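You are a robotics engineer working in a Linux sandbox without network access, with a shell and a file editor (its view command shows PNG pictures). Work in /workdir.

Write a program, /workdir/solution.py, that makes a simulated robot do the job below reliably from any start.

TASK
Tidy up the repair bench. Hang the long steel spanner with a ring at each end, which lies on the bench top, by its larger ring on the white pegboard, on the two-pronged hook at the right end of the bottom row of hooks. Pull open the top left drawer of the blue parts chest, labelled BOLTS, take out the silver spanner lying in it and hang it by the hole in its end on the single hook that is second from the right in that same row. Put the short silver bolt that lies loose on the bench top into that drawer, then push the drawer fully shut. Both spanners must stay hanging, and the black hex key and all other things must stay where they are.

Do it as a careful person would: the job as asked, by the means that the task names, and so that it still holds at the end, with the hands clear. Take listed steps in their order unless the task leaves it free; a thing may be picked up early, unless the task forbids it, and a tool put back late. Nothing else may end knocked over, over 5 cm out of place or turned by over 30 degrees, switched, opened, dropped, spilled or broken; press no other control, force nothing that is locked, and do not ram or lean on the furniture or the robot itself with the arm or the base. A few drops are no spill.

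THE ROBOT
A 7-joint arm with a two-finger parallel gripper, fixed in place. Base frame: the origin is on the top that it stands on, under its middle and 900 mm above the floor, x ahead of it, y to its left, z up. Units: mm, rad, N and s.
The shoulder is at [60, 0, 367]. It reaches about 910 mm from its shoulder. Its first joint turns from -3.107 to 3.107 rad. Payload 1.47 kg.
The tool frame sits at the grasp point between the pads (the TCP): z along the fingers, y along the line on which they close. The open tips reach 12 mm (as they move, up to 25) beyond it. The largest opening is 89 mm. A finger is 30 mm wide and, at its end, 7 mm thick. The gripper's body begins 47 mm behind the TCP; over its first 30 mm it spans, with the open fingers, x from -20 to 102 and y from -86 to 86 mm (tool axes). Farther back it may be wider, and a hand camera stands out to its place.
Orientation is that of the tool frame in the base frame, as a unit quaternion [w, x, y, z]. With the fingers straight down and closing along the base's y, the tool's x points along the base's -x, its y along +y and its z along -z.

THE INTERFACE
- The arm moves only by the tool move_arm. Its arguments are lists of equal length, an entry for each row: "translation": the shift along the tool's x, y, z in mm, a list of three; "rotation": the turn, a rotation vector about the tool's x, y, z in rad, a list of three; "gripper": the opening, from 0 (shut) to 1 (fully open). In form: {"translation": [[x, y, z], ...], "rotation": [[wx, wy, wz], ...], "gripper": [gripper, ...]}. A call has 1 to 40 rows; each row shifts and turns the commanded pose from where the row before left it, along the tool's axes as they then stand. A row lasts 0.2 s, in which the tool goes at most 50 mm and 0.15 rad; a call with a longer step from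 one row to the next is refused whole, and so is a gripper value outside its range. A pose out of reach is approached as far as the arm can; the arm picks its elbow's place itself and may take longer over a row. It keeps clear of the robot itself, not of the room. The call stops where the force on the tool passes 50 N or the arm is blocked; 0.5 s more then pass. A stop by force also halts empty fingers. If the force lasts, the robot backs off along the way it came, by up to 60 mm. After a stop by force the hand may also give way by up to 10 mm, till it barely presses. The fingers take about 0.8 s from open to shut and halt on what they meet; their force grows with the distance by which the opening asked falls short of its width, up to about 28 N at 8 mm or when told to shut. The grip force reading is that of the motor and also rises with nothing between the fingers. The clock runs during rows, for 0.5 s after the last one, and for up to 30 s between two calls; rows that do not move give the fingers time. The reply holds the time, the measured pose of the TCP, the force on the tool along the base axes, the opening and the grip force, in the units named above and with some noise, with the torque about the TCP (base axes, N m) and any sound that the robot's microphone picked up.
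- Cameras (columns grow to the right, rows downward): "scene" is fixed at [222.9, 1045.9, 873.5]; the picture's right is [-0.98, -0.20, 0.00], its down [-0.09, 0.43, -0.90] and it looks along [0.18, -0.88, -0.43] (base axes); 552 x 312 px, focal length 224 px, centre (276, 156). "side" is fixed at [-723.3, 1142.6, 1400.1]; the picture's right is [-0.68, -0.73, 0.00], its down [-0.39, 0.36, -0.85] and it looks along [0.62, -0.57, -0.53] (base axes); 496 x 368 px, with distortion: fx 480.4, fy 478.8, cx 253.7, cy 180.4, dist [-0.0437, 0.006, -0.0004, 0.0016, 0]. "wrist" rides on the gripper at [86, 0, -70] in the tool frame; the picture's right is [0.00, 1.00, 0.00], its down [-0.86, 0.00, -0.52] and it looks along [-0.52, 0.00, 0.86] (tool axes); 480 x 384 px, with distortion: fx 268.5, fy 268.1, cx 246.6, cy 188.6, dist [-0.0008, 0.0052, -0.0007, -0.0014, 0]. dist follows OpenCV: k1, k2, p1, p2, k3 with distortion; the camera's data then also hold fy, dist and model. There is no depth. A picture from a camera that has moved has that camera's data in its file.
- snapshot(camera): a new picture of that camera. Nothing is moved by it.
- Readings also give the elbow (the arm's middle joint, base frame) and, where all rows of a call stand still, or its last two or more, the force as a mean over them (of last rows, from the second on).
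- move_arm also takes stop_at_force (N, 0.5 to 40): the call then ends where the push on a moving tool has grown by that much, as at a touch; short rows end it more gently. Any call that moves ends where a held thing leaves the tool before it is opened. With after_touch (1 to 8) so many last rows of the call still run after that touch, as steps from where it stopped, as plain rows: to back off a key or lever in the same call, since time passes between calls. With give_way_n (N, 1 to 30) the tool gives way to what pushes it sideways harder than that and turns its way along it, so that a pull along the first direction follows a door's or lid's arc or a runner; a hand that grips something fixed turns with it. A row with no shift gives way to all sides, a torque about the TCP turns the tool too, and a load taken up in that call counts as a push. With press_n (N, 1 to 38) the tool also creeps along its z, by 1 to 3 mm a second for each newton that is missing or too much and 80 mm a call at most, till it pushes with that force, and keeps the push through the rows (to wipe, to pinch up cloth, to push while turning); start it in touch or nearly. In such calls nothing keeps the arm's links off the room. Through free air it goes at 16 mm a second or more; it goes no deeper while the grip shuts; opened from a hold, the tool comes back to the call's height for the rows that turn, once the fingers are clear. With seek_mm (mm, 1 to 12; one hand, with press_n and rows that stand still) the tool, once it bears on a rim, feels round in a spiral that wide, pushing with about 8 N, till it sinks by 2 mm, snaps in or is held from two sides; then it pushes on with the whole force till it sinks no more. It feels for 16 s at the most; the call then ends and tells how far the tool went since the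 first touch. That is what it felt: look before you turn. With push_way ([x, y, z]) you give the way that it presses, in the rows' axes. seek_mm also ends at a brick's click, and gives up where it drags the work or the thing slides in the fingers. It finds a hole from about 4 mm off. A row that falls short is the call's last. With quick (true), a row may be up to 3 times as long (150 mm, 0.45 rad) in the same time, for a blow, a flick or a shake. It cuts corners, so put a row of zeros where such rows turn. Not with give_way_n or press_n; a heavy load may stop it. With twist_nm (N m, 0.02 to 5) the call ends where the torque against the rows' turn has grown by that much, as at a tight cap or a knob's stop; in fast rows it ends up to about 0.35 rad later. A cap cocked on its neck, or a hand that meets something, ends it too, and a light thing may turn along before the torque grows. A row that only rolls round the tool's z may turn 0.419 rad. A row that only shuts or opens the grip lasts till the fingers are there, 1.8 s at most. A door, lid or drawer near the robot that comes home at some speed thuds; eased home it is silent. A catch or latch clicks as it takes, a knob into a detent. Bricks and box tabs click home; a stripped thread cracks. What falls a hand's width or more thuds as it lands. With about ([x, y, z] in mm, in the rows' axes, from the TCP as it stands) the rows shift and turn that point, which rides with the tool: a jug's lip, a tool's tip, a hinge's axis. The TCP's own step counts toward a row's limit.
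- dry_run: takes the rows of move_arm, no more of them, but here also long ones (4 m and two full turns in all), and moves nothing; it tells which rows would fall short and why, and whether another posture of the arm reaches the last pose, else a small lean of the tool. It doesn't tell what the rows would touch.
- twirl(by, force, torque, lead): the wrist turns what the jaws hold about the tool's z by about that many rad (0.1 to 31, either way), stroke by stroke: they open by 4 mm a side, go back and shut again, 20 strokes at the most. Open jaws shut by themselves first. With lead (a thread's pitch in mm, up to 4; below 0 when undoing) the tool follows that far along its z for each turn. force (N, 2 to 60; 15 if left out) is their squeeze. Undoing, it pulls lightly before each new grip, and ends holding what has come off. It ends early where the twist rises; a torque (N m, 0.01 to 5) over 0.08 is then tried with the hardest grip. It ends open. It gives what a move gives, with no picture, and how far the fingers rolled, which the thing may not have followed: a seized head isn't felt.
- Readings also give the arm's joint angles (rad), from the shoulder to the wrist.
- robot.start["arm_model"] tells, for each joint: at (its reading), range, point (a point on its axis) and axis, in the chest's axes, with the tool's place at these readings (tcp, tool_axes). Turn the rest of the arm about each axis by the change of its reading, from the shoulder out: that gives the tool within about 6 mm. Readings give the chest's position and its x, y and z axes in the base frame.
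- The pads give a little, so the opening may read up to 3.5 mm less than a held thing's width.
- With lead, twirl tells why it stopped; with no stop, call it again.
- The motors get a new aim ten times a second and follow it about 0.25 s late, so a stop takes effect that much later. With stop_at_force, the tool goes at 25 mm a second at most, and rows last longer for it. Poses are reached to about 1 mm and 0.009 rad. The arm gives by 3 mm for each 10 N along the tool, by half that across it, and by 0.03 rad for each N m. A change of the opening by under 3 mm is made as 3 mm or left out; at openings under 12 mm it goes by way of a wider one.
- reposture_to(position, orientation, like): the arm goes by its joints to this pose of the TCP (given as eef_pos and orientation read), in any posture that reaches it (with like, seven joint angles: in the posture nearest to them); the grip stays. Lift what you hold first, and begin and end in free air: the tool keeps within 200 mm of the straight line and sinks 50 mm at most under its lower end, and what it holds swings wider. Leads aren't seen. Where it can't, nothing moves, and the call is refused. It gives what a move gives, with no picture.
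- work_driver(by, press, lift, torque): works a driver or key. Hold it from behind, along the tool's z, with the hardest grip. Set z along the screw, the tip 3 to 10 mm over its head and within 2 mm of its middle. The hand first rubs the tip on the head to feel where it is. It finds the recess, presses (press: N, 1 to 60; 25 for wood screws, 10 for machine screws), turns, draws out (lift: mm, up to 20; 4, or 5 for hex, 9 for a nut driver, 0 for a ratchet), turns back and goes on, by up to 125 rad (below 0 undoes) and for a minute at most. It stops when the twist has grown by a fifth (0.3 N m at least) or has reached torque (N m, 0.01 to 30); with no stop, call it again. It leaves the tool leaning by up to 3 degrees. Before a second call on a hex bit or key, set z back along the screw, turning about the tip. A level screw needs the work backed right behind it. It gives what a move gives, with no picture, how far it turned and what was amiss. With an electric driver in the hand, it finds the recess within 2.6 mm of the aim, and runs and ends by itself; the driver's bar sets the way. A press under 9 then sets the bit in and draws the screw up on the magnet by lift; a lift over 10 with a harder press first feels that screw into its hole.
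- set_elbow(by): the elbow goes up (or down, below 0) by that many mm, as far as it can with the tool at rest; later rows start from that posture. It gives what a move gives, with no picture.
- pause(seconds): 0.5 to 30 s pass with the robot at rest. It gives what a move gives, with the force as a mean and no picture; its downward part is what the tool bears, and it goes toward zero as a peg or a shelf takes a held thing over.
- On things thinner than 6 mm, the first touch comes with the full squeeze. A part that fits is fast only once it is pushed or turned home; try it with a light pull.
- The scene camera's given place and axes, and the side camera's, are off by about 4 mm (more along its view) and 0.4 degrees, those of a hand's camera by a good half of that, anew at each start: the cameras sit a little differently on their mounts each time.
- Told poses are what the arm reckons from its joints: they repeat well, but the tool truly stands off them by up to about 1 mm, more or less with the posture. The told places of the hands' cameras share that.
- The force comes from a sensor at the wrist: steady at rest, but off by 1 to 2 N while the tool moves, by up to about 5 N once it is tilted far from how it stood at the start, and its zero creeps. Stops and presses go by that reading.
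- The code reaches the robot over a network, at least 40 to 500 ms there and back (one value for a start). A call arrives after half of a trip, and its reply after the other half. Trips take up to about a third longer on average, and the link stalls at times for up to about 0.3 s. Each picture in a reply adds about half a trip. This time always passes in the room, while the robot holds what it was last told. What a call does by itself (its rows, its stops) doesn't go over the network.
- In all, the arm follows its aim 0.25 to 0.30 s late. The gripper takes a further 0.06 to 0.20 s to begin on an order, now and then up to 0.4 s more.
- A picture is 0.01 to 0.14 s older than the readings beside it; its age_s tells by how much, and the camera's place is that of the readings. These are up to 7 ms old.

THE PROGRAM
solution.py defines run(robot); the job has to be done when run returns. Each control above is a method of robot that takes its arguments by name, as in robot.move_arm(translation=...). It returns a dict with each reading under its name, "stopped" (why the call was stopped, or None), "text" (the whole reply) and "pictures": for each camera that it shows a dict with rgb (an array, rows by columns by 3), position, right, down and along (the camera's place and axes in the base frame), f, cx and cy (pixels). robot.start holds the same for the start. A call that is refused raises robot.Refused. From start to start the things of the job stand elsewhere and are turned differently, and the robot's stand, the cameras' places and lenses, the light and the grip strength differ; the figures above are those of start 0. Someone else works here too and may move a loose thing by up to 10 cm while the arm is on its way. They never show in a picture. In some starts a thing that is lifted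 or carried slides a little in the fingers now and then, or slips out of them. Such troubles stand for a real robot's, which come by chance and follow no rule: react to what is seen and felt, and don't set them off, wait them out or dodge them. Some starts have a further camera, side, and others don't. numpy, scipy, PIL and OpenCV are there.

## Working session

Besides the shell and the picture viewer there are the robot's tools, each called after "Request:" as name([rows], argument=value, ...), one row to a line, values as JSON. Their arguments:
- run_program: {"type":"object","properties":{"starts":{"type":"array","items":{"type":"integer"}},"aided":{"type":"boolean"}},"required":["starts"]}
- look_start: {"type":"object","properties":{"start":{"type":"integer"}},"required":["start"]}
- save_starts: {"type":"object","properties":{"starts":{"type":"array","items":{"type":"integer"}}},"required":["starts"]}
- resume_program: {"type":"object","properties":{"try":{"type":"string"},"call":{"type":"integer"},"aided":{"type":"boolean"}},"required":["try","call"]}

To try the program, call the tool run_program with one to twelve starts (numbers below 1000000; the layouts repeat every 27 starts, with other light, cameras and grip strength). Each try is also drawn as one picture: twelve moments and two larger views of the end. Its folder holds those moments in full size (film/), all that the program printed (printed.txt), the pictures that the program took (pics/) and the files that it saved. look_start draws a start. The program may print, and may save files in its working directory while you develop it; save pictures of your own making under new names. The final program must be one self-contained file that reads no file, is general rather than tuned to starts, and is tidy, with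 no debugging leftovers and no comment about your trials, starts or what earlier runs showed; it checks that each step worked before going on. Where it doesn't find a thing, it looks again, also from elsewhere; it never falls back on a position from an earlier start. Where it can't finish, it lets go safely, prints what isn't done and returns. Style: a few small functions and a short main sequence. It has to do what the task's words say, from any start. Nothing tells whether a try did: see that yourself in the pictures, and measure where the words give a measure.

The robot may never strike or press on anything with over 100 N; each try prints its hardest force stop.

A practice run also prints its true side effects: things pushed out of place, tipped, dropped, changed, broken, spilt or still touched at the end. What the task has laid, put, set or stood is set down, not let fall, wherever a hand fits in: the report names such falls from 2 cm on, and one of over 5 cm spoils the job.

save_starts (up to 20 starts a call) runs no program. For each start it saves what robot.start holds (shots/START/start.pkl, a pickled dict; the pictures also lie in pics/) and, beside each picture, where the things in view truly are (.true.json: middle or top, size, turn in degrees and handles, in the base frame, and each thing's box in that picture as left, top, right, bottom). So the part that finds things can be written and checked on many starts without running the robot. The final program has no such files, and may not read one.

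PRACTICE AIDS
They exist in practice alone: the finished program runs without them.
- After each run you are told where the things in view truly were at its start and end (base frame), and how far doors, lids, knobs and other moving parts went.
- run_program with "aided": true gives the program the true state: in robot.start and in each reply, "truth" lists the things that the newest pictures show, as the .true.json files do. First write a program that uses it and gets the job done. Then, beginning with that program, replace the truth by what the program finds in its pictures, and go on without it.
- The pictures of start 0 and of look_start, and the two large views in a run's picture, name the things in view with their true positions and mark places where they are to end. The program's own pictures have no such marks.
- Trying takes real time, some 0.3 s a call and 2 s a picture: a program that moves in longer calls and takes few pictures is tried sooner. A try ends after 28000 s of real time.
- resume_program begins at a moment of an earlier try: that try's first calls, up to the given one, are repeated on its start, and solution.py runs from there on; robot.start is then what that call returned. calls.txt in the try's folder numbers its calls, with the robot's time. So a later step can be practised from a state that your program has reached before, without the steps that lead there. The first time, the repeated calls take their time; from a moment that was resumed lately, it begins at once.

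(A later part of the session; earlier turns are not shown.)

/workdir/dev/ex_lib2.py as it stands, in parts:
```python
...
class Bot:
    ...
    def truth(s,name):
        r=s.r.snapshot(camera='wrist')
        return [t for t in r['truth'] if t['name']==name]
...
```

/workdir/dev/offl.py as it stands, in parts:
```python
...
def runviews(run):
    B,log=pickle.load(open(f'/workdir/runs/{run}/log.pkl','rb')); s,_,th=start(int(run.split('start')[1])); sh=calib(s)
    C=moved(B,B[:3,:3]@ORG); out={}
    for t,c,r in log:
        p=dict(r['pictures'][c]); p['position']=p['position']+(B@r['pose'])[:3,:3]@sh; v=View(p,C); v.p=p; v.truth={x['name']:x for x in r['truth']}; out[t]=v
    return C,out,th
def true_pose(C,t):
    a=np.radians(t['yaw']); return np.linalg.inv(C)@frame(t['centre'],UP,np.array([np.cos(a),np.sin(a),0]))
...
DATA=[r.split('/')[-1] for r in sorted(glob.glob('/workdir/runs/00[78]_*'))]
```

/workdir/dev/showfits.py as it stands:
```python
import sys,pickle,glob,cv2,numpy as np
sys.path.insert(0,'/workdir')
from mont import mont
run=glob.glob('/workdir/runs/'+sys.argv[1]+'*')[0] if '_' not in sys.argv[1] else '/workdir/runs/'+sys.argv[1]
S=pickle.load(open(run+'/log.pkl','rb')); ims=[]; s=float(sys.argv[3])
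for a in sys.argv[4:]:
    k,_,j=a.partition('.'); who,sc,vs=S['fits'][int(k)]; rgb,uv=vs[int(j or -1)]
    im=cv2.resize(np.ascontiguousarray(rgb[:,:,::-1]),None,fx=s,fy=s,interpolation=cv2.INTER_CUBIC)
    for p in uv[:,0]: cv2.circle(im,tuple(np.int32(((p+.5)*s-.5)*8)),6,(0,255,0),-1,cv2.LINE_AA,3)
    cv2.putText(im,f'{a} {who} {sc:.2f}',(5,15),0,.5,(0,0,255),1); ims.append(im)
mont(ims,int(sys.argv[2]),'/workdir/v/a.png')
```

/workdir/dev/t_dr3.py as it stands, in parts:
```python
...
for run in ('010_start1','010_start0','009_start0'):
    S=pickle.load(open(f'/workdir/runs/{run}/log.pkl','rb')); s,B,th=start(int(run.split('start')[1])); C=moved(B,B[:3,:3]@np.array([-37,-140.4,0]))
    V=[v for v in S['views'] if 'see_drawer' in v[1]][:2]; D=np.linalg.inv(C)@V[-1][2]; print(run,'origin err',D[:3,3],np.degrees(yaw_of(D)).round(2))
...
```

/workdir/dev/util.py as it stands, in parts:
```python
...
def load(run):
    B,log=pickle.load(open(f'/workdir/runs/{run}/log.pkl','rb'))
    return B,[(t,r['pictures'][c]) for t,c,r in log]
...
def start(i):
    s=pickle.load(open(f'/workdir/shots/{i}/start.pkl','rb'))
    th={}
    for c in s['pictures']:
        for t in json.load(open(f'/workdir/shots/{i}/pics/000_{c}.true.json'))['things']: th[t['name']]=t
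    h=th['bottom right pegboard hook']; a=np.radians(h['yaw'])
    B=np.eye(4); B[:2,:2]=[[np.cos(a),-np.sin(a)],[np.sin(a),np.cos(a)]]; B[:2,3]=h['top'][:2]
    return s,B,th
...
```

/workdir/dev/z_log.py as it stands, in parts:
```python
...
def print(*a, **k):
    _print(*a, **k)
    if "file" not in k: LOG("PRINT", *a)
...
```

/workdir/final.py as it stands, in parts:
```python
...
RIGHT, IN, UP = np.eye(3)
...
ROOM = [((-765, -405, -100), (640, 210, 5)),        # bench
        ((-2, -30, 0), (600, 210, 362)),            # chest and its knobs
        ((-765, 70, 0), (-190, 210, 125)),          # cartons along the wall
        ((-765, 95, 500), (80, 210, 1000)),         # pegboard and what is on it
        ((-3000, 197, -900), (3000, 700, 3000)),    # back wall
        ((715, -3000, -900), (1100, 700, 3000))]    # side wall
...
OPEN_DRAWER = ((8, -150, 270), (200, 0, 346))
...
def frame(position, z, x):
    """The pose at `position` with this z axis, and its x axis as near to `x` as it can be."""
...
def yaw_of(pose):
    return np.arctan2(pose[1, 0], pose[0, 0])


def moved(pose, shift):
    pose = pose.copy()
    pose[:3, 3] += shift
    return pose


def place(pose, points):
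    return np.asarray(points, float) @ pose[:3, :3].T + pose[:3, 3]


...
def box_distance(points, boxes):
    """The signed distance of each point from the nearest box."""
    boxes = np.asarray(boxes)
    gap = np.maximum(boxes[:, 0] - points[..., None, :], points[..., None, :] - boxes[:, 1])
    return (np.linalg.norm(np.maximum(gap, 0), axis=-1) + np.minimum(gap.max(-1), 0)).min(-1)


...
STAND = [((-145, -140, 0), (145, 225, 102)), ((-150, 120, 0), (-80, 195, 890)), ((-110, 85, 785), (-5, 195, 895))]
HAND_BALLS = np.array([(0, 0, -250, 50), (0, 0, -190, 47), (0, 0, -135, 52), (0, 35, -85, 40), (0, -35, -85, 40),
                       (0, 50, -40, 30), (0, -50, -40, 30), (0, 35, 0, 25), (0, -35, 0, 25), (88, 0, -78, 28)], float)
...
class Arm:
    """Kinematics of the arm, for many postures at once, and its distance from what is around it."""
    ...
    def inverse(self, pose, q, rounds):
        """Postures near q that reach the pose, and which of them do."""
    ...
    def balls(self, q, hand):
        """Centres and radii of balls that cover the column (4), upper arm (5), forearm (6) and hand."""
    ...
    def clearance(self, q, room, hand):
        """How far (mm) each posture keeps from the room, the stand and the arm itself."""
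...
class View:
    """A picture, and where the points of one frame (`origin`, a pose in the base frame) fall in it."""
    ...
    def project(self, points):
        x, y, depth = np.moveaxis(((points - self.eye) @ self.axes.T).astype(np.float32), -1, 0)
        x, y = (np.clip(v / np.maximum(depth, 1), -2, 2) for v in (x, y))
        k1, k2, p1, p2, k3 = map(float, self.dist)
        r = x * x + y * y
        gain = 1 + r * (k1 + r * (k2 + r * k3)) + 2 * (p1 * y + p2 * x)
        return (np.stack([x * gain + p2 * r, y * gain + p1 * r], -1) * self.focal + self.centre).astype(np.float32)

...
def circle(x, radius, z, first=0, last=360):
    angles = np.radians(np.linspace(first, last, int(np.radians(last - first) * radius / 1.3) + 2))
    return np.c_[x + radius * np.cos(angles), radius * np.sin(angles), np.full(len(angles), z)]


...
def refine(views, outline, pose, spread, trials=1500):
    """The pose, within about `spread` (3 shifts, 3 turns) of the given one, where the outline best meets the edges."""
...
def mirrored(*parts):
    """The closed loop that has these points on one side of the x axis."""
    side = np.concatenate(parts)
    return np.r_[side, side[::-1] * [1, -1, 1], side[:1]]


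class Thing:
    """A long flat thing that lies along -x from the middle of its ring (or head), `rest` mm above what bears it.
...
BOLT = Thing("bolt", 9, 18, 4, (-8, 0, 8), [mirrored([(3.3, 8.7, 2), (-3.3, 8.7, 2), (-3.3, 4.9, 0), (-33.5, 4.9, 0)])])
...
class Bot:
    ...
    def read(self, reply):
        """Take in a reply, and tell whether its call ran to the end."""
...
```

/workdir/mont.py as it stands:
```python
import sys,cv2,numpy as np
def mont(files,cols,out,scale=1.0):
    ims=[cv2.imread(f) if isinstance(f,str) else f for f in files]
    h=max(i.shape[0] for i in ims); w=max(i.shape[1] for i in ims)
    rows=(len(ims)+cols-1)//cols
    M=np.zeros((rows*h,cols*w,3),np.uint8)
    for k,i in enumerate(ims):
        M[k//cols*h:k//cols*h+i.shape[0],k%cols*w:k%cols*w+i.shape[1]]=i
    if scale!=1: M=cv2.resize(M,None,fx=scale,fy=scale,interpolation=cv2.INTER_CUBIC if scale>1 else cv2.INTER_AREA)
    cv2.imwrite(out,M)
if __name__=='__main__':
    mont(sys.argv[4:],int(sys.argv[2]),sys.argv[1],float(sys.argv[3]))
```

View /workdir/runs/011_start3/film.png

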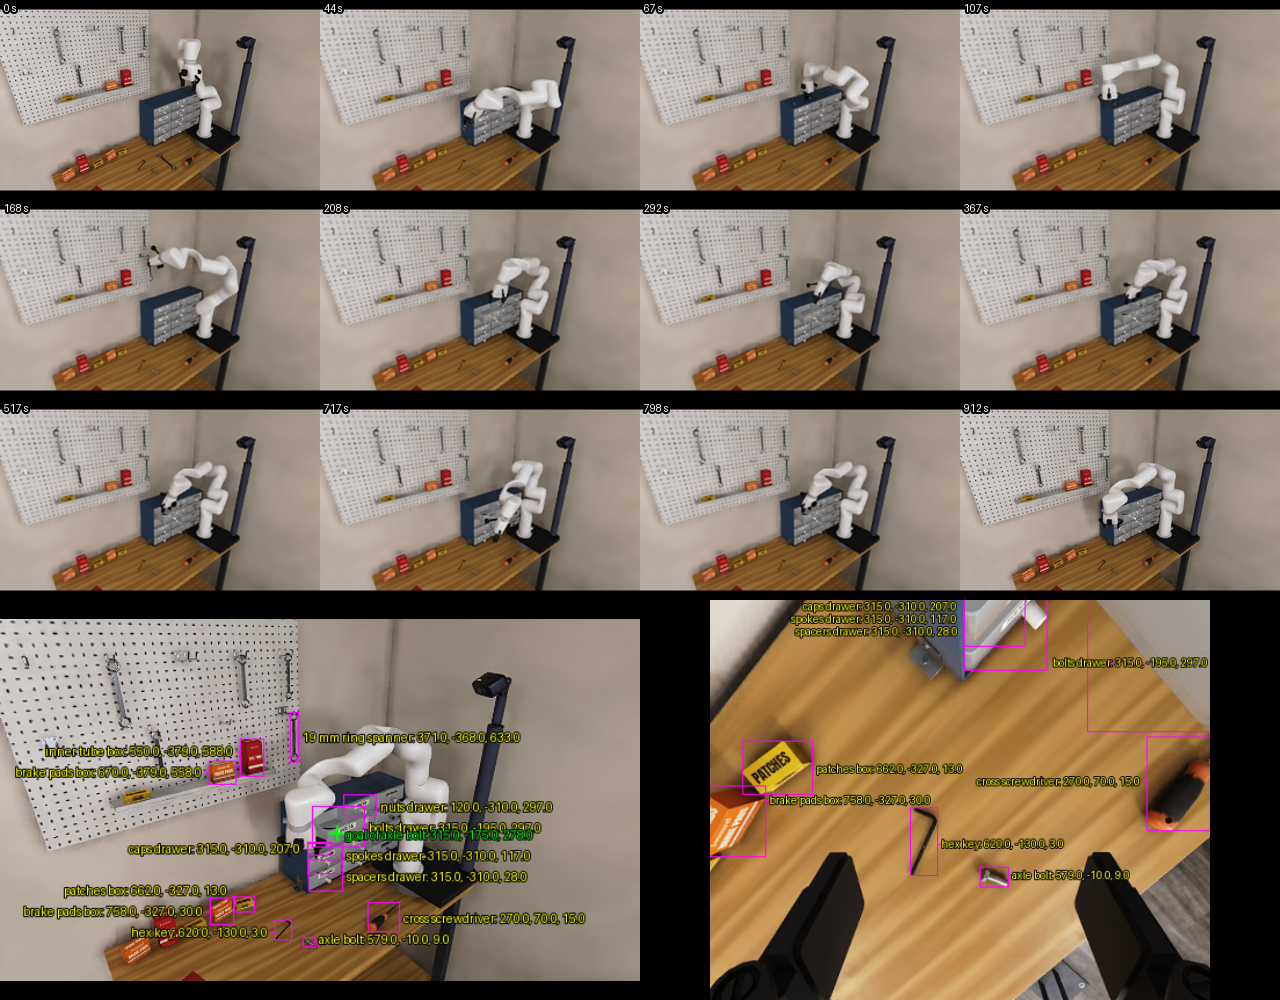

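```bash
cd /workdir && grep -v "CAND\|FIT.*search\|truth" runs/011_start3/dbg.txt | cut -c1-250 | awk '/^10[6-9] /{p=1} p{print}' | head -48 | sed 's/stopped in row/row/; s/the commanded pose.*//; s/move<//; s/follow<//' ; sed -n '121,124p' runs/011_start3/calls.txt | cut -c1-400; python dev/showfits.py 011_start3 3 1 8 9 10
```

```text
106 237s back_out 8 [110.4 -55.1 434.7] F [ 0.4  0.  -0.2] op 26.8 0.0  
107 240s travel R [124.4 -50.9 435.2] F [-0.1  0.2 -0.4] op 26.8 0.0 [0.5, -1.0, -0.7, 2.2, -0.5, 1.7, -1.5] 
108 241s travel R [135.4 -43.  442.2] F [0.4 0.  0. ] op 26.8 0.1 [0.3, -1.1, -0.7, 2.3, -0.4, 1.6, -1.0] 
109 242s grip<look_at 1 [135.4 -43.3 442.7] F [0.3 0.1 0. ] op 88.7 0.0  
111 246s travel R [138.3 -67.5 436.8] F [0.3 0.  0. ] op 88.7 0.1 [0.2, -1.1, -0.5, 2.5, -0.4, 1.5, -0.2] 
112 248s travel R [126.9 -80.7 427.5] F [0.1 0.2 0.1] op 88.7 0.0 [0.1, -1.1, -0.4, 2.6, -0.5, 1.4, 0.4] the arm was blocked (upper arm on something outside); 
113 250s travel R [135.3 -81.4 426.5] F [0.3 0.2 0. ] op 88.7 0.2 [0.1, -1.2, -0.3, 2.6, -0.5, 1.4, 0.6] the arm was blocked (upper arm on something outside); 
114 252s travel R [136.1 -82.7 425. ] F [ 0.3  0.2 -0.1] op 88.7 0.0 [0.1, -1.2, -0.3, 2.6, -0.5, 1.4, 0.6] the arm was blocked (upper arm on something outside); 
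PRINT Trouble: the arm found no way
115 254s travel R [123.5 -84.5 425.9] F [0.3 0.4 0.1] op 88.7 0.0 [0.1, -1.1, -0.3, 2.6, -0.5, 1.3, 0.6] the arm was blocked; 
116 256s travel R [ 135.2 -107.   443.2] F [0.4 0.2 0. ] op 88.7 0.0 [0.5, -1.2, -0.4, 2.5, -0.7, 1.6, 1.0] 
118 260s travel R [139.5 -89.  430. ] F [0.4 0.2 0. ] op 88.7 0.1 [0.5, -1.3, -0.4, 2.6, -0.7, 1.6, 0.9] the arm was blocked (upper arm on something outside); 
119 262s travel R [140.1 -87.  429. ] F [0.4 0.4 0.1] op 88.7 0.1 [0.4, -1.3, -0.4, 2.6, -0.7, 1.6, 0.9] the arm was blocked (upper arm on something outside); 
   FIT#34 straddle<pick_up score 0.94 at [ 53.  -3. 283.] yaw 138.9 d [-0.  -0.3  0. ] [ 0.   0.  -0.1]
   FIT#35 straddle<pick_up score 0.54 at [166.6 -99.5 283. ] yaw -39.1 d [-0.7  2.2  0. ] [0. 0. 2.]
121 264s grip<straddle 1 [140.1 -86.9 428.9] F [0.2 0.1 0.1] op 26.0 0.0  
122 266s go 8 [137.4 -84.  416. ] F [ 0.2 -0.1  0.1] op 26.0 0.0  row 2: the arm was blocked (upper arm on something outside); the
PRINT Trouble: the hand did not get where it should
123 268s back_out 2 [143.4 -82.1 426.6] F [0.5 0.2 0. ] op 26.0 0.0  
124 269s travel R [ 135.1 -107.4  442.6] F [ 0.6  0.4 -0.1] op 26.0 0.1 [0.5, -1.2, -0.4, 2.5, -0.6, 1.6, 1.0] 
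125 271s grip<look_at 1 [ 135.3 -107.4  442.5] F [ 0.2  0.3 -0.1] op 88.7 0.1  
127 275s travel R [139.9 -89.  429.4] F [0.4 0.2 0.1] op 88.7 0.0 [0.4, -1.3, -0.4, 2.6, -0.7, 1.6, 0.9] the arm was blocked (upper arm on something outside); 
128 276s travel R [140.5 -87.5 428.7] F [0.2 0.3 0.1] op 88.7 0.0 [0.4, -1.3, -0.4, 2.6, -0.7, 1.6, 0.9] the arm was blocked (upper arm on something outside); 
   FIT#38 straddle<pick_up score 0.93 at [ 53.   -2.9 283. ] yaw 138.9 d [ 0.  -0.2  0. ] [0.  0.  0.1]
   FIT#39 straddle<pick_up score 0.53 at [166.8 -99.7 283. ] yaw -39.1 d [-0.4  2.3  0. ] [0.  0.  2.1]
130 279s grip<straddle 1 [140.3 -87.5 428.8] F [ 0.4  0.3 -0.2] op 26.4 0.0  
131 280s go 8 [137.2 -83.3 417.5] F [0.4 0.2 0.3] op 26.4 0.0  row 2: the arm was blocked (upper arm on something outside); the
PRINT Trouble: the hand did not get where it should
132 282s back_out 2 [138.1 -84.3 418.6] F [ 0.3  0.1 -0.1] op 26.4 0.1  row 2: the arm was blocked (upper arm on something outside); the
133 284s travel R [ 135.1 -107.1  442.7] F [ 0.4 -0.1  0. ] op 26.4 0.0 [0.4, -1.2, -0.4, 2.5, -0.6, 1.6, 1.0] 
134 286s grip<look_at 1 [ 135.1 -107.3  442.7] F [0.5 0.1 0. ] op 88.7 0.0  
136 290s travel R [139.7 -89.4 429.7] F [ 0.2  0.1 -0.1] op 88.7 0.0 [0.4, -1.3, -0.4, 2.6, -0.7, 1.6, 0.9] the arm was blocked (upper arm on something outside); 
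137 292s travel R [140.3 -87.3 428. ] F [0.4 0.  0.1] op 88.7 0.0 [0.5, -1.3, -0.4, 2.6, -0.8, 1.6, 0.9] the arm was blocked (upper arm on something outside); 
   FIT#42 straddle<pick_up score 0.94 at [ 53.   -2.9 283. ] yaw 138.8 d [-0.  -0.3  0. ] [0.  0.  0.1]
   FIT#43 straddle<pick_up score 0.53 at [167.  -99.1 283. ] yaw -38.8 d [-0.6  3.1  0. ] [0.  0.  2.5]
139 295s grip<straddle 1 [140.2 -87.3 428. ] F [0.5 0.  0. ] op 26.0 0.1  
140 300s go 8 [113.7 -56.4 340. ] F [0.4 0.  0.1] op 26.0 0.0  
   FIT#44 straddle<pick_up score 0.84 at [ 52.7  -2.9 283. ] yaw 138.8 d [0.3 0.2 0. ] [ 0.  0. -0.]
142 302s touch 3 [105.2 -49.3 313.6] F [0.4 0.  0. ] op 26.0 0.1  
143 304s touch 17 [103.  -47.1 307.9] F [0.1 0.3 0.3] op 26.0 0.0  row 9: the force on the tool changed by as much as was asked; th
144 306s straddle 2 [103.  -47.2 308.5] F [ 0.5  0.1 -0.1] op 26.0 0.0  
145 307s grip<pick_up 1 [103.1 -47.1 308.6] F [0.2 0.6 0.4] op 13.7 27.9  
146 309s back_out 11 [105.2 -44.5 322.2] F [ 0.4  0.1 -0.9] op 13.7 27.9  row 4: the arm was blocked (forearm on something outside); the c
147 314s travel R [ 94.1 -22.7 354.6] F [ 1.  -0.8 -0.8] op 13.1 28.3 [0.4, -1.3, -0.7, 2.8, -1.1, 1.3, 0.8] the force on the tool passed its limit at 50 N (the readings are from after
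148 317s travel R [ 49.7 -19.9 351.4] F [ 15.1 -20.2 -21.8] op 0.0 23.1 [0.5, -0.9, -0.7, 2.7, -1.3, 1.3, 1.1] the arm was blocked; 
PRINT Trouble: the silver spanner slipped out of the fingers
149 319s travel R [ 135.6 -107.2  443.3] F [0.3 0.2 0. ] op 0.0 23.0 [0.5, -1.2, -0.4, 2.5, -0.7, 1.6, 1.0] 
150 321s grip<look_at 1 [ 135.7 -107.3  442.8] F [0.4 0.  0. ] op 88.7 0.0  
121 264.0 s move_arm
122 266.5 s move_arm
123 267.6 s move_arm
124 269.4 s reposture_to
```

View /workdir/v/a.png

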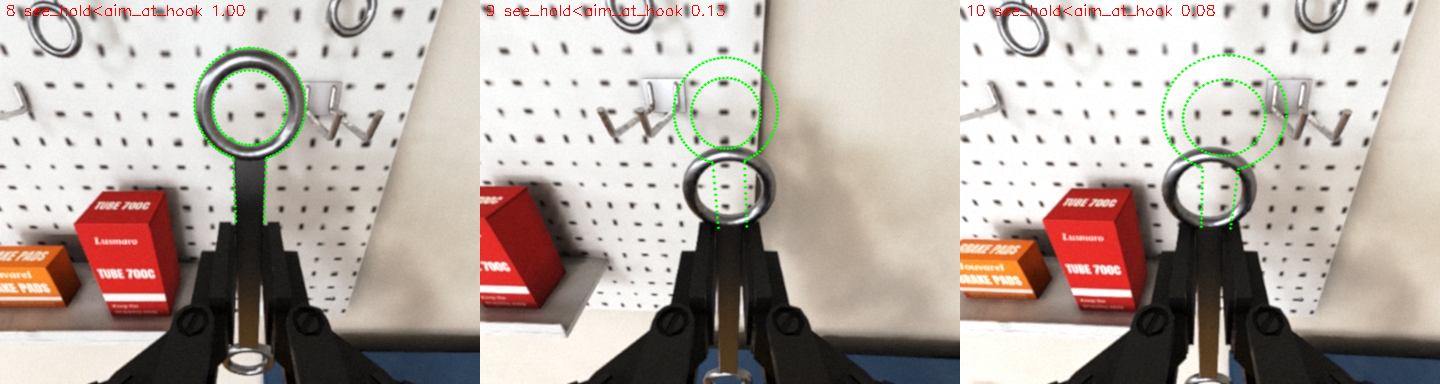

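```bash
cd /workdir && cat > dev/t_col.py <<'E'
import sys,pickle; sys.path.insert(0,'/workdir/dev'); sys.path.insert(0,'/workdir')
from util import start
exec(open('/workdir/final.py').read())
np.set_printoptions(precision=0,suppress=True,linewidth=200)
S=pickle.load(open('/workdir/runs/011_start3/log.pkl','rb')); s,B,th=start(3); arm=Arm(s)
for n,who,org,tool,lens,r in S['views']:
    if n in (110,117,120,129,138,141):
        q=np.array([r['joint angles']]); room=(np.linalg.inv(org),ROOM+[OPEN_DRAWER]); c,rad=arm.balls(q,HAND_BALLS); c=place(room[0],c[0])
        print(n,q.round(2).tolist(),'clear',arm.clearance(q,room,HAND_BALLS),'elbow',place(room[0],r['elbow']),'base',room[0][:3,3])
        if n in (120,): 
            for k in range(4,17): print('  ',k,c[k],rad[k],np.array([box_distance(c[k],[b]) for b in room[1]])-rad[k])
E
python dev/t_col.py; grep -n "wall" runs/011_start3/*.txt | head -3 | cut -c1-200
```

```text
Traceback (most recent call last):
  File "/workdir/dev/t_col.py", line 8, in <module>
    q=np.array([r['joint angles']]); room=(np.linalg.inv(org),ROOM+[OPEN_DRAWER]); c,rad=arm.balls(q,HAND_BALLS); c=place(room[0],c[0])
                ~^^^^^^^^^^^^^^^^
KeyError: 'joint angles'
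```

```bash
cd /workdir && cat > dev/t_col.py <<'E'
import sys,pickle; sys.path.insert(0,'/workdir/dev'); sys.path.insert(0,'/workdir')
from util import start
exec(open('/workdir/final.py').read())
np.set_printoptions(precision=0,suppress=True,linewidth=200)
S=pickle.load(open('/workdir/runs/011_start3/log.pkl','rb')); s,B,th=start(3); arm=Arm(s)
V={v[0]:v for v in S['views']}; print([k for k in V if 105<k<145], V[120][5].keys())
for n,q0 in ((110,[0.3,-1.1,-0.7,2.3,-0.4,1.6,-1.0]),(117,[0.5,-1.2,-0.4,2.5,-0.7,1.6,1.0]),(120,[0.4,-1.3,-0.4,2.6,-0.7,1.6,0.9])):
        _,who,org,tool,lens,r=V[n]
        q,_=arm.inverse(tool,np.array([q0]),10); room=(np.linalg.inv(org),ROOM+[OPEN_DRAWER]); c,rad=arm.balls(q,HAND_BALLS); c=place(room[0],c[0])
        print(n,q.round(2).tolist(),'clear',arm.clearance(q,room,HAND_BALLS),'base',room[0][:3,3])
        if n in (120,): 
            for k in range(4,17): print('  ',k,c[k],rad[k],np.array([box_distance(c[k],[b]) for b in room[1]])-rad[k], box_distance(place(org,c[k]),STAND)-rad[k])
E
python dev/t_col.py
```

```text
[110, 117, 120, 126, 129, 135, 138, 141] dict_keys(['stopped', 'text', 'taken', 'truth', 'pictures'])
110 [[0.32, -1.08, -0.74, 2.29, -0.36, 1.56, -0.97]] clear [56.] base [ 422. -226.   -1.]
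117 [[0.49, -1.22, -0.38, 2.52, -0.66, 1.62, 1.02]] clear [62.] base [ 422. -226.   -1.]
120 [[0.41, -1.31, -0.4, 2.6, -0.72, 1.56, 0.9]] clear [36.] base [ 422. -226.   -1.]
   4 [ 422. -277.  375.] 72.0 [298. 175. 674. 448. 402. 221. 185.] 34.57861027888788
   5 [ 489. -202.  399.] 60.0 [334. 116. 721. 455. 339. 166. 238.] 83.18898945748697
   6 [ 543. -145.  419.] 55.0 [359.  73. 763. 472. 287. 117. 295.] 144.04322586543833
   7 [ 602. -101.  490.] 60.0 [425.  86. 828. 497. 238.  53. 367.] 184.49365574079764
   8 [579. -31. 460.] 62.0 [393.  36. 782. 454. 166.  74. 333.] 251.3024571788219
   9 [518. -22. 551.] 62.0 [484. 127. 769. 391. 157. 135. 316.] 260.2564694689237
   10 [503. -87. 584.] 58.0 [521. 171. 788. 403. 226. 154. 327.] 200.02512280781872
   11 [ 437. -101.  600.] 52.0 [543. 197. 753. 355. 246. 226. 295.] 200.56547830614278
   12 [356. -85. 630.] 52.0 [573. 221. 708. 277. 230. 307. 272.] 230.8252959182292
   13 [278. -87. 653.] 48.0 [600. 249. 675. 221. 236. 389. 269.] 251.27388261748854
   14 [ 287. -149.  633.] 52.0 [576. 244. 678. 267. 294. 376. 248.] 210.67921545195867
   15 [ 214. -151.  659.] 50.0 [604. 271. 655. 230. 298. 451. 264.] 245.03452326580737
   16 [ 196. -136.  604.] 47.0 [552. 217. 602. 211. 286. 472. 211.] 294.88300153444084
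```

```bash
cd /workdir && cat > dev/t_wall.py <<'E'
import sys,pickle; sys.path.insert(0,'/workdir/dev'); sys.path.insert(0,'/workdir')
from util import start
from mont import mont
exec(open('/workdir/final.py').read())
ims=[]
for i,cam in ((3,'scene'),(0,'side'),(1,'scene'),(4,'scene')):
    s,B,th=start(i); C=moved(B,B[:3,:3]@np.array([-37,-140.4,0]))
    if cam not in s['pictures']: cam='scene'
    v=View(s['pictures'][cam],C); k=1.6
    im=cv2.resize(np.uint8(np.clip((v.rgb[:,:,::-1]-60)*1.6,0,255)),None,fx=k,fy=k,interpolation=cv2.INTER_CUBIC)
    for u,col in ((640,(0,0,255)),(680,(0,255,0)),(715,(255,0,0))):
        P=np.r_[[(u,200,z) for z in range(-900,1500,100)],[(u,n,-900) for n in range(-1500,200,100)]].astype(float)
        for p in v.project(P): cv2.circle(im,tuple(np.int32((p+.5)*k)),1,col,-1)
    ims.append(im[:500,-720:])
mont(ims,2,'/workdir/v/a.png')
E
python dev/t_wall.py
```

```text
(no output)
```

View /workdir/v/a.png

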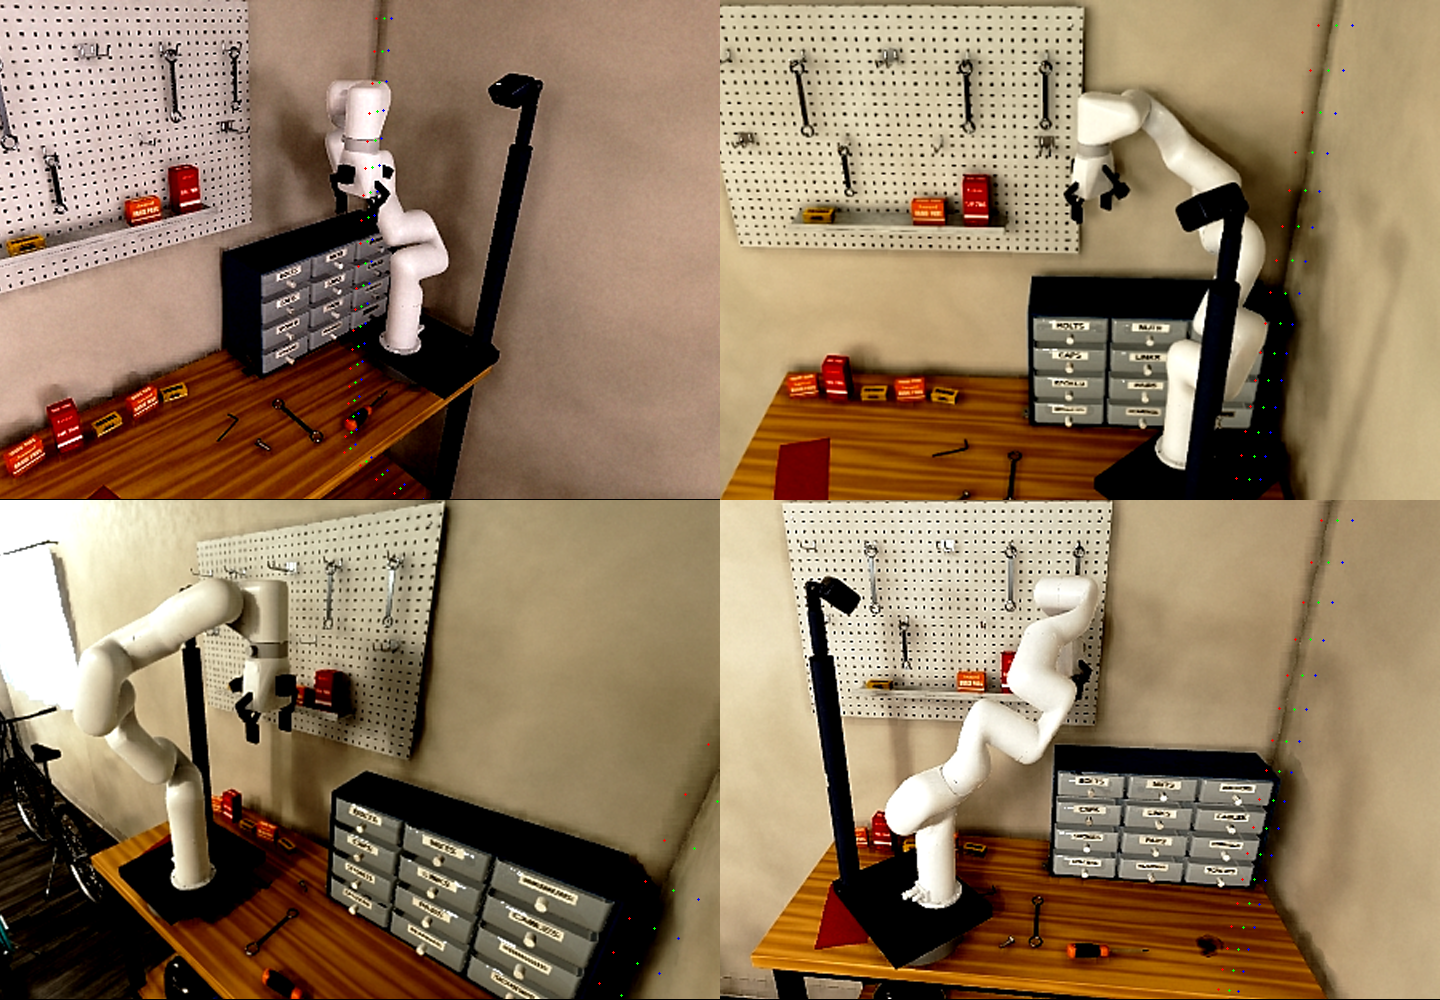

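```bash
cd /workdir && grep "FIT.*straddle" runs/011_start3/dbg.txt | sed -n 20,24p | cut -c1-130; grep -A60 "^9[0-9] .*hangs" runs/011_start0/dbg.txt | grep -v "truth 19\|truth spanner\|PRINT\|follow" | cut -c1-175 | sed 's/stopped in row/row/; s/the force on.*//' | tail -42
```

```text
   FIT#52 straddle<pick_up score 0.87 at [ 25.6  33.5 283. ] yaw 144.9 d [0.5 0.3 0. ] [0.  0.  0.4]
   FIT#53 straddle<pick_up score 0.60 at [146.7 -55.3 283. ] yaw -37.8 d [-0.  -2.5  0. ] [ 0.   0.  -2.4]
   FIT#54 straddle<pick_up score 0.23 at [ 25.6  34.6 283. ] yaw 145.0 d [ 0.6 -0.9  0. ] [0. 0. 0.]
   FIT#57 straddle<pick_up score 0.88 at [ 26.3  33.5 283. ] yaw 144.8 d [-0.  -0.2  0. ] [0.  0.  0.2]
   FIT#58 straddle<pick_up score 0.59 at [147.1 -55.2 283. ] yaw -37.6 d [ 0.1 -2.   0. ] [ 0.   0.  -2.2]
```

```bash
cd /workdir && tail -n 62 runs/011_start0/dbg.txt | grep -v "truth 19\|truth spanner\|PRINT\|follow" | cut -c1-175 | sed 's/stopped in row/row/; s/the force on.*//'; grep "FIT.*\(straddle\|search\)" runs/011_start4/dbg.txt | tail -7 | cut -c1-120;  grep "truth axle" runs/011_start4/dbg.txt | tail -2; grep "grip<pick_up" runs/011_start4/dbg.txt | tail -1
```

```text
     truth axle bolt [-145.4 -271.7    7.9] 230 0
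   CAND bolt | [-137.  -261.9    9. ] yaw 53.3 1.44 | [-22.9  32.9   9. ] yaw -93.3 0.77 | [97.1  4.   9. ] yaw 0.0 0.71
   FIT#33 search<pick_up score 0.76 at [-137.  -263.2    9. ] yaw 49.9 d [-1.  -0.8  0. ] [ 0.   0.  -3.4]
   FIT#34 search<pick_up score 0.56 at [-157.4 -287.8    9. ] yaw -127.3 d [ 2.8 -0.9  0. ] [ 0.   0.  -0.7]
     truth axle bolt [-145.4 -271.7    7.9] 230 0
   FIT#35 straddle<pick_up score 0.73 at [-137.2 -261.5    9. ] yaw 50.3 d [1.1 1.3 0. ] [0.  0.  0.4]
   FIT#36 straddle<pick_up score 0.46 at [-161.3 -289.     9. ] yaw -125.8 d [ 5.2 -2.   0. ] [0.  0.  4.3]
99 248s grip<straddle 1 [-144.9 -272.1  154.8] F [-0.4 -0.1  0.3] op 37.5 0.1  
100 253s move<go 9 [-144.5 -270.7   60.6] F [-0.1 -0.1  0.2] op 37.5 0.0  
     truth axle bolt [-166.7 -220.8    7.9] 247 0
   FIT#37 straddle<pick_up score 0.02 at [-135.2 -256.6    9. ] yaw 48.0 d [5.  1.6 0. ] [ 0.   0.  -2.3]
102 256s move<back_out 6 [-145.3 -270.7  154.9] F [-0.4 -0.   0.1] op 37.5 0.1  
104 261s grip<look_at 1 [-138.  -175.   384.6] F [-0.5  0.5  0.5] op 88.3 0.1  
     truth axle bolt [-166.7 -220.8    7.9] 247 0
   CAND bolt | [-162.  -210.1    9. ] yaw 66.7 1.38 | [-405.   118.2    9. ] yaw -173.3 1.20 | [-333.3  131.5    9. ] yaw 13.3 0.88
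   FIT#38 search<pick_up score 0.76 at [-162.5 -209.3    9. ] yaw 68.5 d [0.6 0.8 0. ] [0.  0.  1.8]
   FIT#39 search<pick_up score 0.51 at [-175.3 -242.8    9. ] yaw -109.9 d [5.  0.7 0. ] [0.  0.  3.5]
     truth axle bolt [-166.7 -220.8    7.9] 247 0
   FIT#40 straddle<pick_up score 0.75 at [-162.3 -209.     9. ] yaw 65.9 d [ 0.3 -0.1  0. ] [ 0.   0.  -2.5]
   FIT#41 straddle<pick_up score 0.49 at [-173.6 -237.     9. ] yaw -104.0 d [-0.3 -0.1  0. ] [0.  0.  7.5]
108 270s grip<straddle 1 [-167.1 -220.7  155.6] F [-0.4 -0.4 -0.2] op 38.1 0.1  
109 274s move<go 9 [-167.2 -220.2   59.3] F [-0.4  0.4  0.1] op 38.1 0.1  
     truth axle bolt [-166.7 -220.8    7.9] 247 0
   FIT#42 straddle<pick_up score 0.50 at [-162.4 -209.1    9. ] yaw 63.6 d [-0.1  0.1  0. ] [ 0.   0.  -2.3]
111 278s move<touch 3 [-167.5 -219.9   32.2] F [-0.4 -0.   0.2] op 38.1 0.0  
112 282s move<touch 18 [-168.6 -219.    23.6] F [ 0.3 -0.3  0.7] op 38.1 0.0  row 14: 
113 283s move<straddle 2 [-167.3 -219.4   24.4] F [-0.1  0.1  0.2] op 38.1 0.0  
114 285s grip<pick_up 1 [-167.4 -219.3   24.4] F [-0.2  0.1  0.1] op 20.0 27.3  
115 287s move<back_out 8 [-167.1 -219.6  155.1] F [-0.1 -0.1 -0.2] op 20.0 27.3  
119 301s move<touch 10 [105.3 -61.  310.4] F [-0.4 -0.1  0. ] op 18.4 28.3  
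120 303s move<touch 18 [104.6 -61.  306.3] F [-0.1 -0.1  0.4] op 17.3 28.4  row 7: 
121 305s grip<release 1 [104.6 -61.  306.2] F [-0.4 -0.1  0.2] op 30.0 0.1  
122 307s move<back_out 8 [105.5 -61.  433.4] F [-0.5  0.1  0.1] op 30.0 0.0  
124 312s grip<look_at 1 [ 58.4 -75.  443. ] F [ 0.1 -0.1  0.2] op 88.8 0.0  
     truth axle bolt [ 98.3 -62.8 286.9] 124 60
   CAND bolt | [108.  -73.9 287. ] yaw -66.7 0.46 | [ 21.   22.2 287. ] yaw -173.3 0.26 | [ 20.6  26.9 287. ] yaw 80.0 0.25
   FIT#43 search<stow_bolt score 0.65 at [107.1 -74.6 287. ] yaw -63.3 d [ 0.3 -1.1  0. ] [0.  0.  3.4]
   FIT#44 search<stow_bolt score 0.51 at [ 91.  -42.6 287. ] yaw 116.1 d [5.2 3.2 0. ] [0.  0.  2.7]
cpu 39.618162703
   FIT#33 search<pick_up score 0.51 at [ -91.4 -286.3    9. ] yaw 33.5 d [3.2 5.2 0. ] [ 0.   0.  -6.5]
   FIT#34 search<pick_up score 0.54 at [-117.2 -307.9    9. ] yaw -132.2 d [ 0.4 -5.2  0. ] [0.  0.  7.8]
   FIT#35 search<pick_up score 0.51 at [ -91. -286.    9.] yaw 32.7 d [3.6 5.2 0. ] [ 0.   0.  -7.3]
   FIT#36 search<pick_up score 0.52 at [-116.9 -307.7    9. ] yaw -132.1 d [ 0.  -5.2  0. ] [0.  0.  7.9]
   FIT#37 straddle<pick_up score 0.56 at [ -93.2 -290.     9. ] yaw 48.4 d [-4.  -2.2  0. ] [ 0.   0.  15.7]
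   FIT#38 straddle<pick_up score 0.44 at [-115.9 -311.2    9. ] yaw -143.0 d [4.3 7.8 0. ] [0.  0.  4.3]
   FIT#39 straddle<pick_up score 0.53 at [ -93.4 -291.     9. ] yaw 49.9 d [-0.9 -0.5  0. ] [0.  0.  1.5]
     truth axle bolt [-101.7 -298.1    7. ] 222 0
     truth axle bolt [-101.7 -298.1    7. ] 222 0
104 245s grip<pick_up 1 [ -90.3 -287.2   26.1] F [ 0.3  0.8 -0.1] op 20.3 26.3  
```

```bash
cd /workdir && cat > dev/crops.py <<'E'
"""crops.py cols scale halfsize run:fit ..."""
import sys,pickle,cv2,numpy as np
sys.path.insert(0,'/workdir')
from mont import mont
ims=[]; s=float(sys.argv[2]); h=int(sys.argv[3]); L={}
for a in sys.argv[4:]:
    run,k=a.split(':'); k,_,j=k.partition('.')
    S=L.setdefault(run,None) or pickle.load(open(f'/workdir/runs/{run}/log.pkl','rb')); L[run]=S
    who,sc,vs=S['fits'][int(k)]; rgb,uv=vs[int(j or -1)]; c=np.int32(uv.mean((0,1)))
    rgb=np.pad(rgb,((h+200,h+200),(h+200,h+200),(0,0)))[c[1]+200:c[1]+200+2*h,c[0]+200:c[0]+200+2*h]
    im=cv2.resize(np.ascontiguousarray(rgb[:,:,::-1]),None,fx=s,fy=s,interpolation=cv2.INTER_CUBIC)
    for p in uv[:,0]-c+h: cv2.circle(im,tuple(np.int32(((p+.5)*s-.5)*8)),8,(0,255,0),-1,cv2.LINE_AA,3)
    cv2.putText(im,f'{a} {sc:.2f}',(5,15),0,.5,(0,0,255),1); ims.append(im)
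mont(ims,int(sys.argv[1]),'/workdir/v/a.png')
E
python dev/crops.py 4 3.2 55 011_start0:38 011_start0:40 011_start0:42 011_start0:43 011_start4:34 011_start4:37 011_start4:39 && cp v/a.png v/b.png && python dev/showfits.py 011_start3 2 1 52 54 && python -c "
import cv2,numpy as np
a=cv2.imread('v/a.png');b=cv2.imread('v/b.png');a=np.pad(a,((0,0),(0,b.shape[1]-a.shape[1]),(0,0)));cv2.imwrite('v/a.png',np.vstack([b,a]))"
```

```text
(no output)
```

View /workdir/v/a.png

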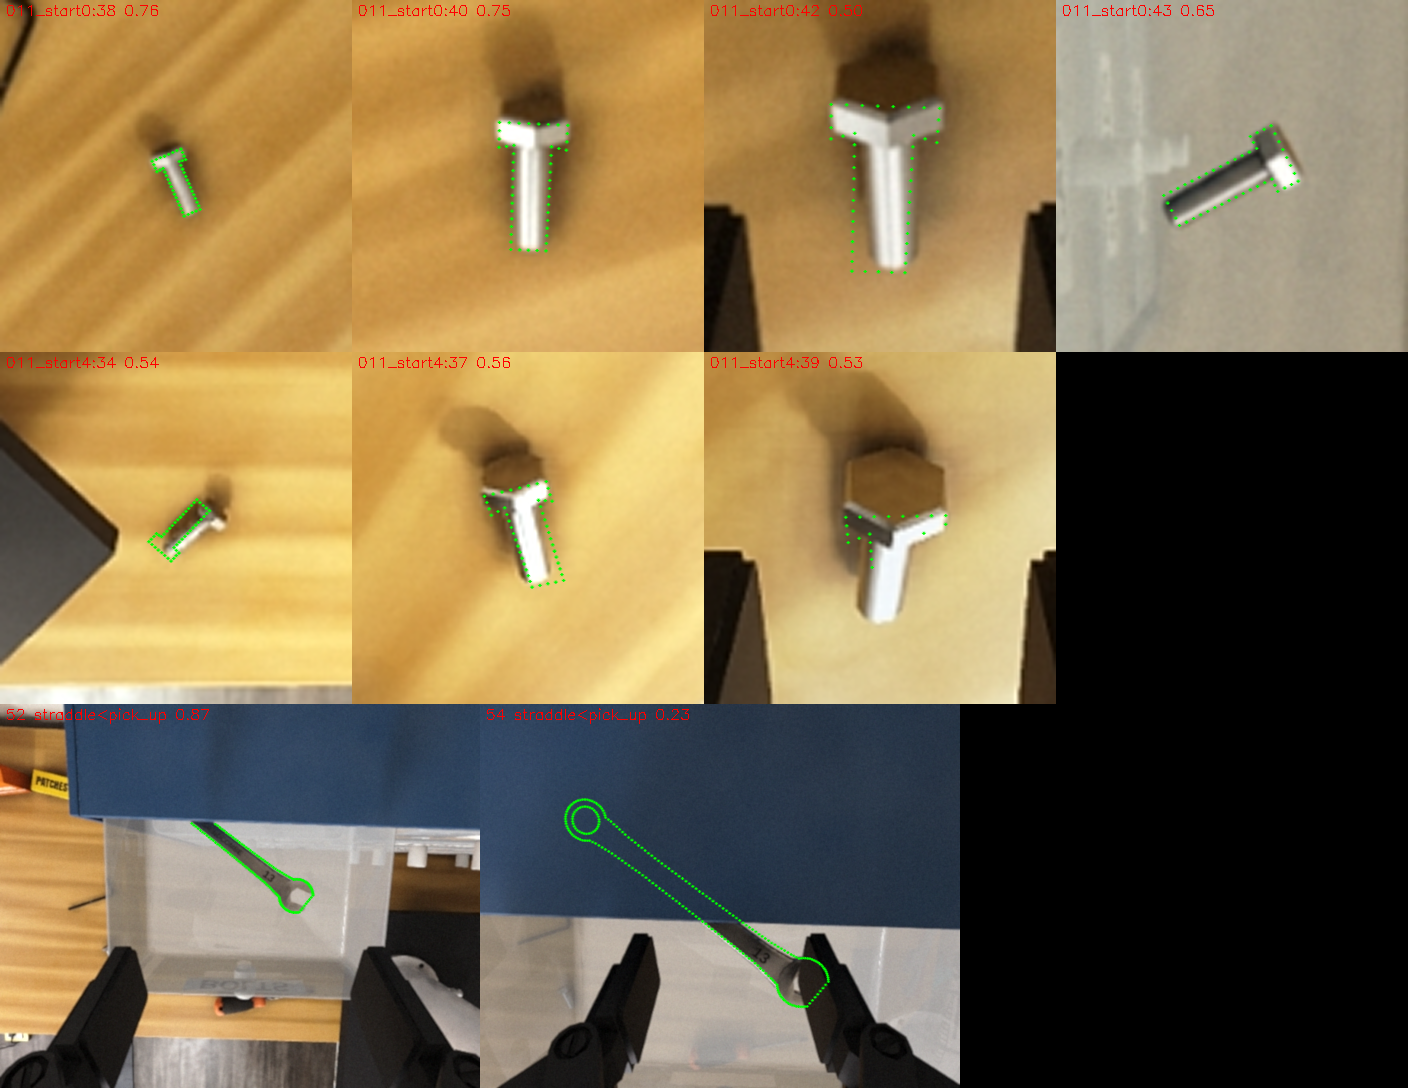

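```bash
cd /workdir && cat > dev/t_bolt.py <<'E'
exec(open('/workdir/dev/offl.py').read())
from scipy.optimize import minimize
D=[]
for run in DATA:
    C,V,th=runviews(run)
    for tag in ('survey','bolt'):
        v=V[tag]; t=v.truth.get('axle bolt',th['axle bolt']); T=true_pose(C,t); way=-T[:3,0]
        D.append((tag,v,frame((*T[:2,3],9),UP,way)@moved(np.eye(4),(12,0,0))))
print(t)
for run in ('011_start0','011_start4'):
    S=pickle.load(open(f'/workdir/runs/{run}/log.pkl','rb'))
    for n,who,org,tool,lens,r in S['views']:
        t=[t for t in r['truth'] if t['name']=='axle bolt']
        if t and 'straddle' in who and n>95:
            p=dict(r['pictures']['wrist']); p['position']=p['position']+tool[:3,:3]@lens; T=true_pose(org,t[0])
            D.append(('close',View(p,org),frame((*T[:2,3],9),UP,-T[:3,0])@moved(np.eye(4),(12,0,0))))
def model(h,hz,t,w,z0,z1,L,w2=None): return Thing("bolt",9,8,22,(0,),[mirrored([(t,h,hz),(-t,h,hz),(-t,w,z0),(-L,w2 or w,z1)])])
def ridge(h,hz,t,w,z0,z1,L,r): return Thing("bolt",9,8,22,(0,),[mirrored([(t,0,r),(t,h,hz),(-t,h,hz),(-t,w,z0),(-L,w,z1)])])
for name,m in (('old',BOLT),('a',model(8.5,2,3.3,4.2,0,-4,33.5)),('b',model(8.3,4,3,4.2,0,-4,33)),('c',model(8.3,4,3,4.5,0,-4,33)),('d',model(8.3,4,3,3.9,0,-4,33)),('e',ridge(8.3,4,3,4.2,0,-4,33,9)),('f',ridge(8.3,4,2.7,4.2,0,-4,34,9)),('g',ridge(8.7,4,3,4.5,0,-4,34,9))):
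    out={}
    for tag,v,P in D:
        Q,s=refine([v],lambda *_:m.pieces,P,(6,6,0,0,0,.3),600); F,f=refine([v],lambda *_:m.pieces,P@frame(2*m.middle,UP,-RIGHT),(6,6,0,0,0,.3),600); d=np.linalg.inv(P)@Q
        out.setdefault(tag,[]).append((s,s-f,d[0,3],np.degrees(yaw_of(d))))
    print(name,*[f"| {k} s {a[:,0].mean():.2f} min {a[:,0].min():.2f} flip {a[:,1].mean():.2f} min {a[:,1].min():.2f} x {a[:,2].mean():.1f}±{a[:,2].std():.1f} yaw±{a[:,3].std():.1f}" for k,a in ((k,np.array(a)) for k,a in out.items())])
E
python dev/t_bolt.py
```

```text
{'name': 'axle bolt', 'centre': [242.0, -79.0, 9.0], 'size': [41.0, 20.0, 18.0], 'yaw': -166.0, 'tilt': 0, 'foot_top_z': [0.0, 18.0]}
old | survey s 0.64 min 0.53 flip 0.11 min -0.01 x 3.6±1.8 yaw±3.1 | bolt s 0.81 min 0.69 flip 0.16 min 0.00 x 3.4±0.8 yaw±2.0 | close s 0.58 min 0.35 flip 0.16 min 0.06 x 0.4±0.9 yaw±4.1
a | survey s 0.68 min 0.55 flip 0.12 min 0.06 x 3.6±0.8 yaw±1.4 | bolt s 0.83 min 0.72 flip 0.16 min 0.05 x 3.6±0.8 yaw±1.0 | close s 0.65 min 0.49 flip 0.18 min -0.01 x -0.5±0.9 yaw±4.1
b | survey s 0.66 min 0.45 flip 0.14 min -0.02 x 3.9±1.2 yaw±1.3 | bolt s 0.81 min 0.69 flip 0.18 min 0.10 x 3.5±0.7 yaw±0.9 | close s 0.57 min 0.40 flip 0.13 min 0.04 x -0.2±1.9 yaw±1.4
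c | survey s 0.64 min 0.47 flip 0.12 min -0.02 x 4.0±1.2 yaw±1.4 | bolt s 0.82 min 0.70 flip 0.18 min 0.09 x 3.5±0.7 yaw±1.0 | close s 0.52 min 0.35 flip 0.10 min 0.04 x -0.1±2.0 yaw±1.8
d | survey s 0.68 min 0.54 flip 0.15 min 0.00 x 3.7±0.7 yaw±1.2 | bolt s 0.78 min 0.67 flip 0.19 min 0.12 x 3.5±0.7 yaw±0.8 | close s 0.60 min 0.40 flip 0.14 min 0.08 x -0.1±2.0 yaw±1.3
e | survey s 0.65 min 0.44 flip 0.14 min -0.03 x 3.8±1.3 yaw±1.1 | bolt s 0.80 min 0.68 flip 0.20 min 0.10 x 3.5±0.5 yaw±0.8 | close s 0.57 min 0.43 flip 0.15 min 0.08 x 0.5±2.1 yaw±1.4
f | survey s 0.67 min 0.50 flip 0.16 min -0.03 x 3.7±0.8 yaw±1.6 | bolt s 0.81 min 0.66 flip 0.22 min 0.13 x 3.0±0.8 yaw±0.8 | close s 0.56 min 0.42 flip 0.15 min 0.07 x 0.6±1.9 yaw±1.3
g | survey s 0.65 min 0.46 flip 0.15 min -0.03 x 4.0±1.0 yaw±1.4 | bolt s 0.84 min 0.68 flip 0.25 min 0.15 x 3.4±0.7 yaw±0.8 | close s 0.55 min 0.42 flip 0.18 min 0.08 x 0.7±2.1 yaw±0.7
```

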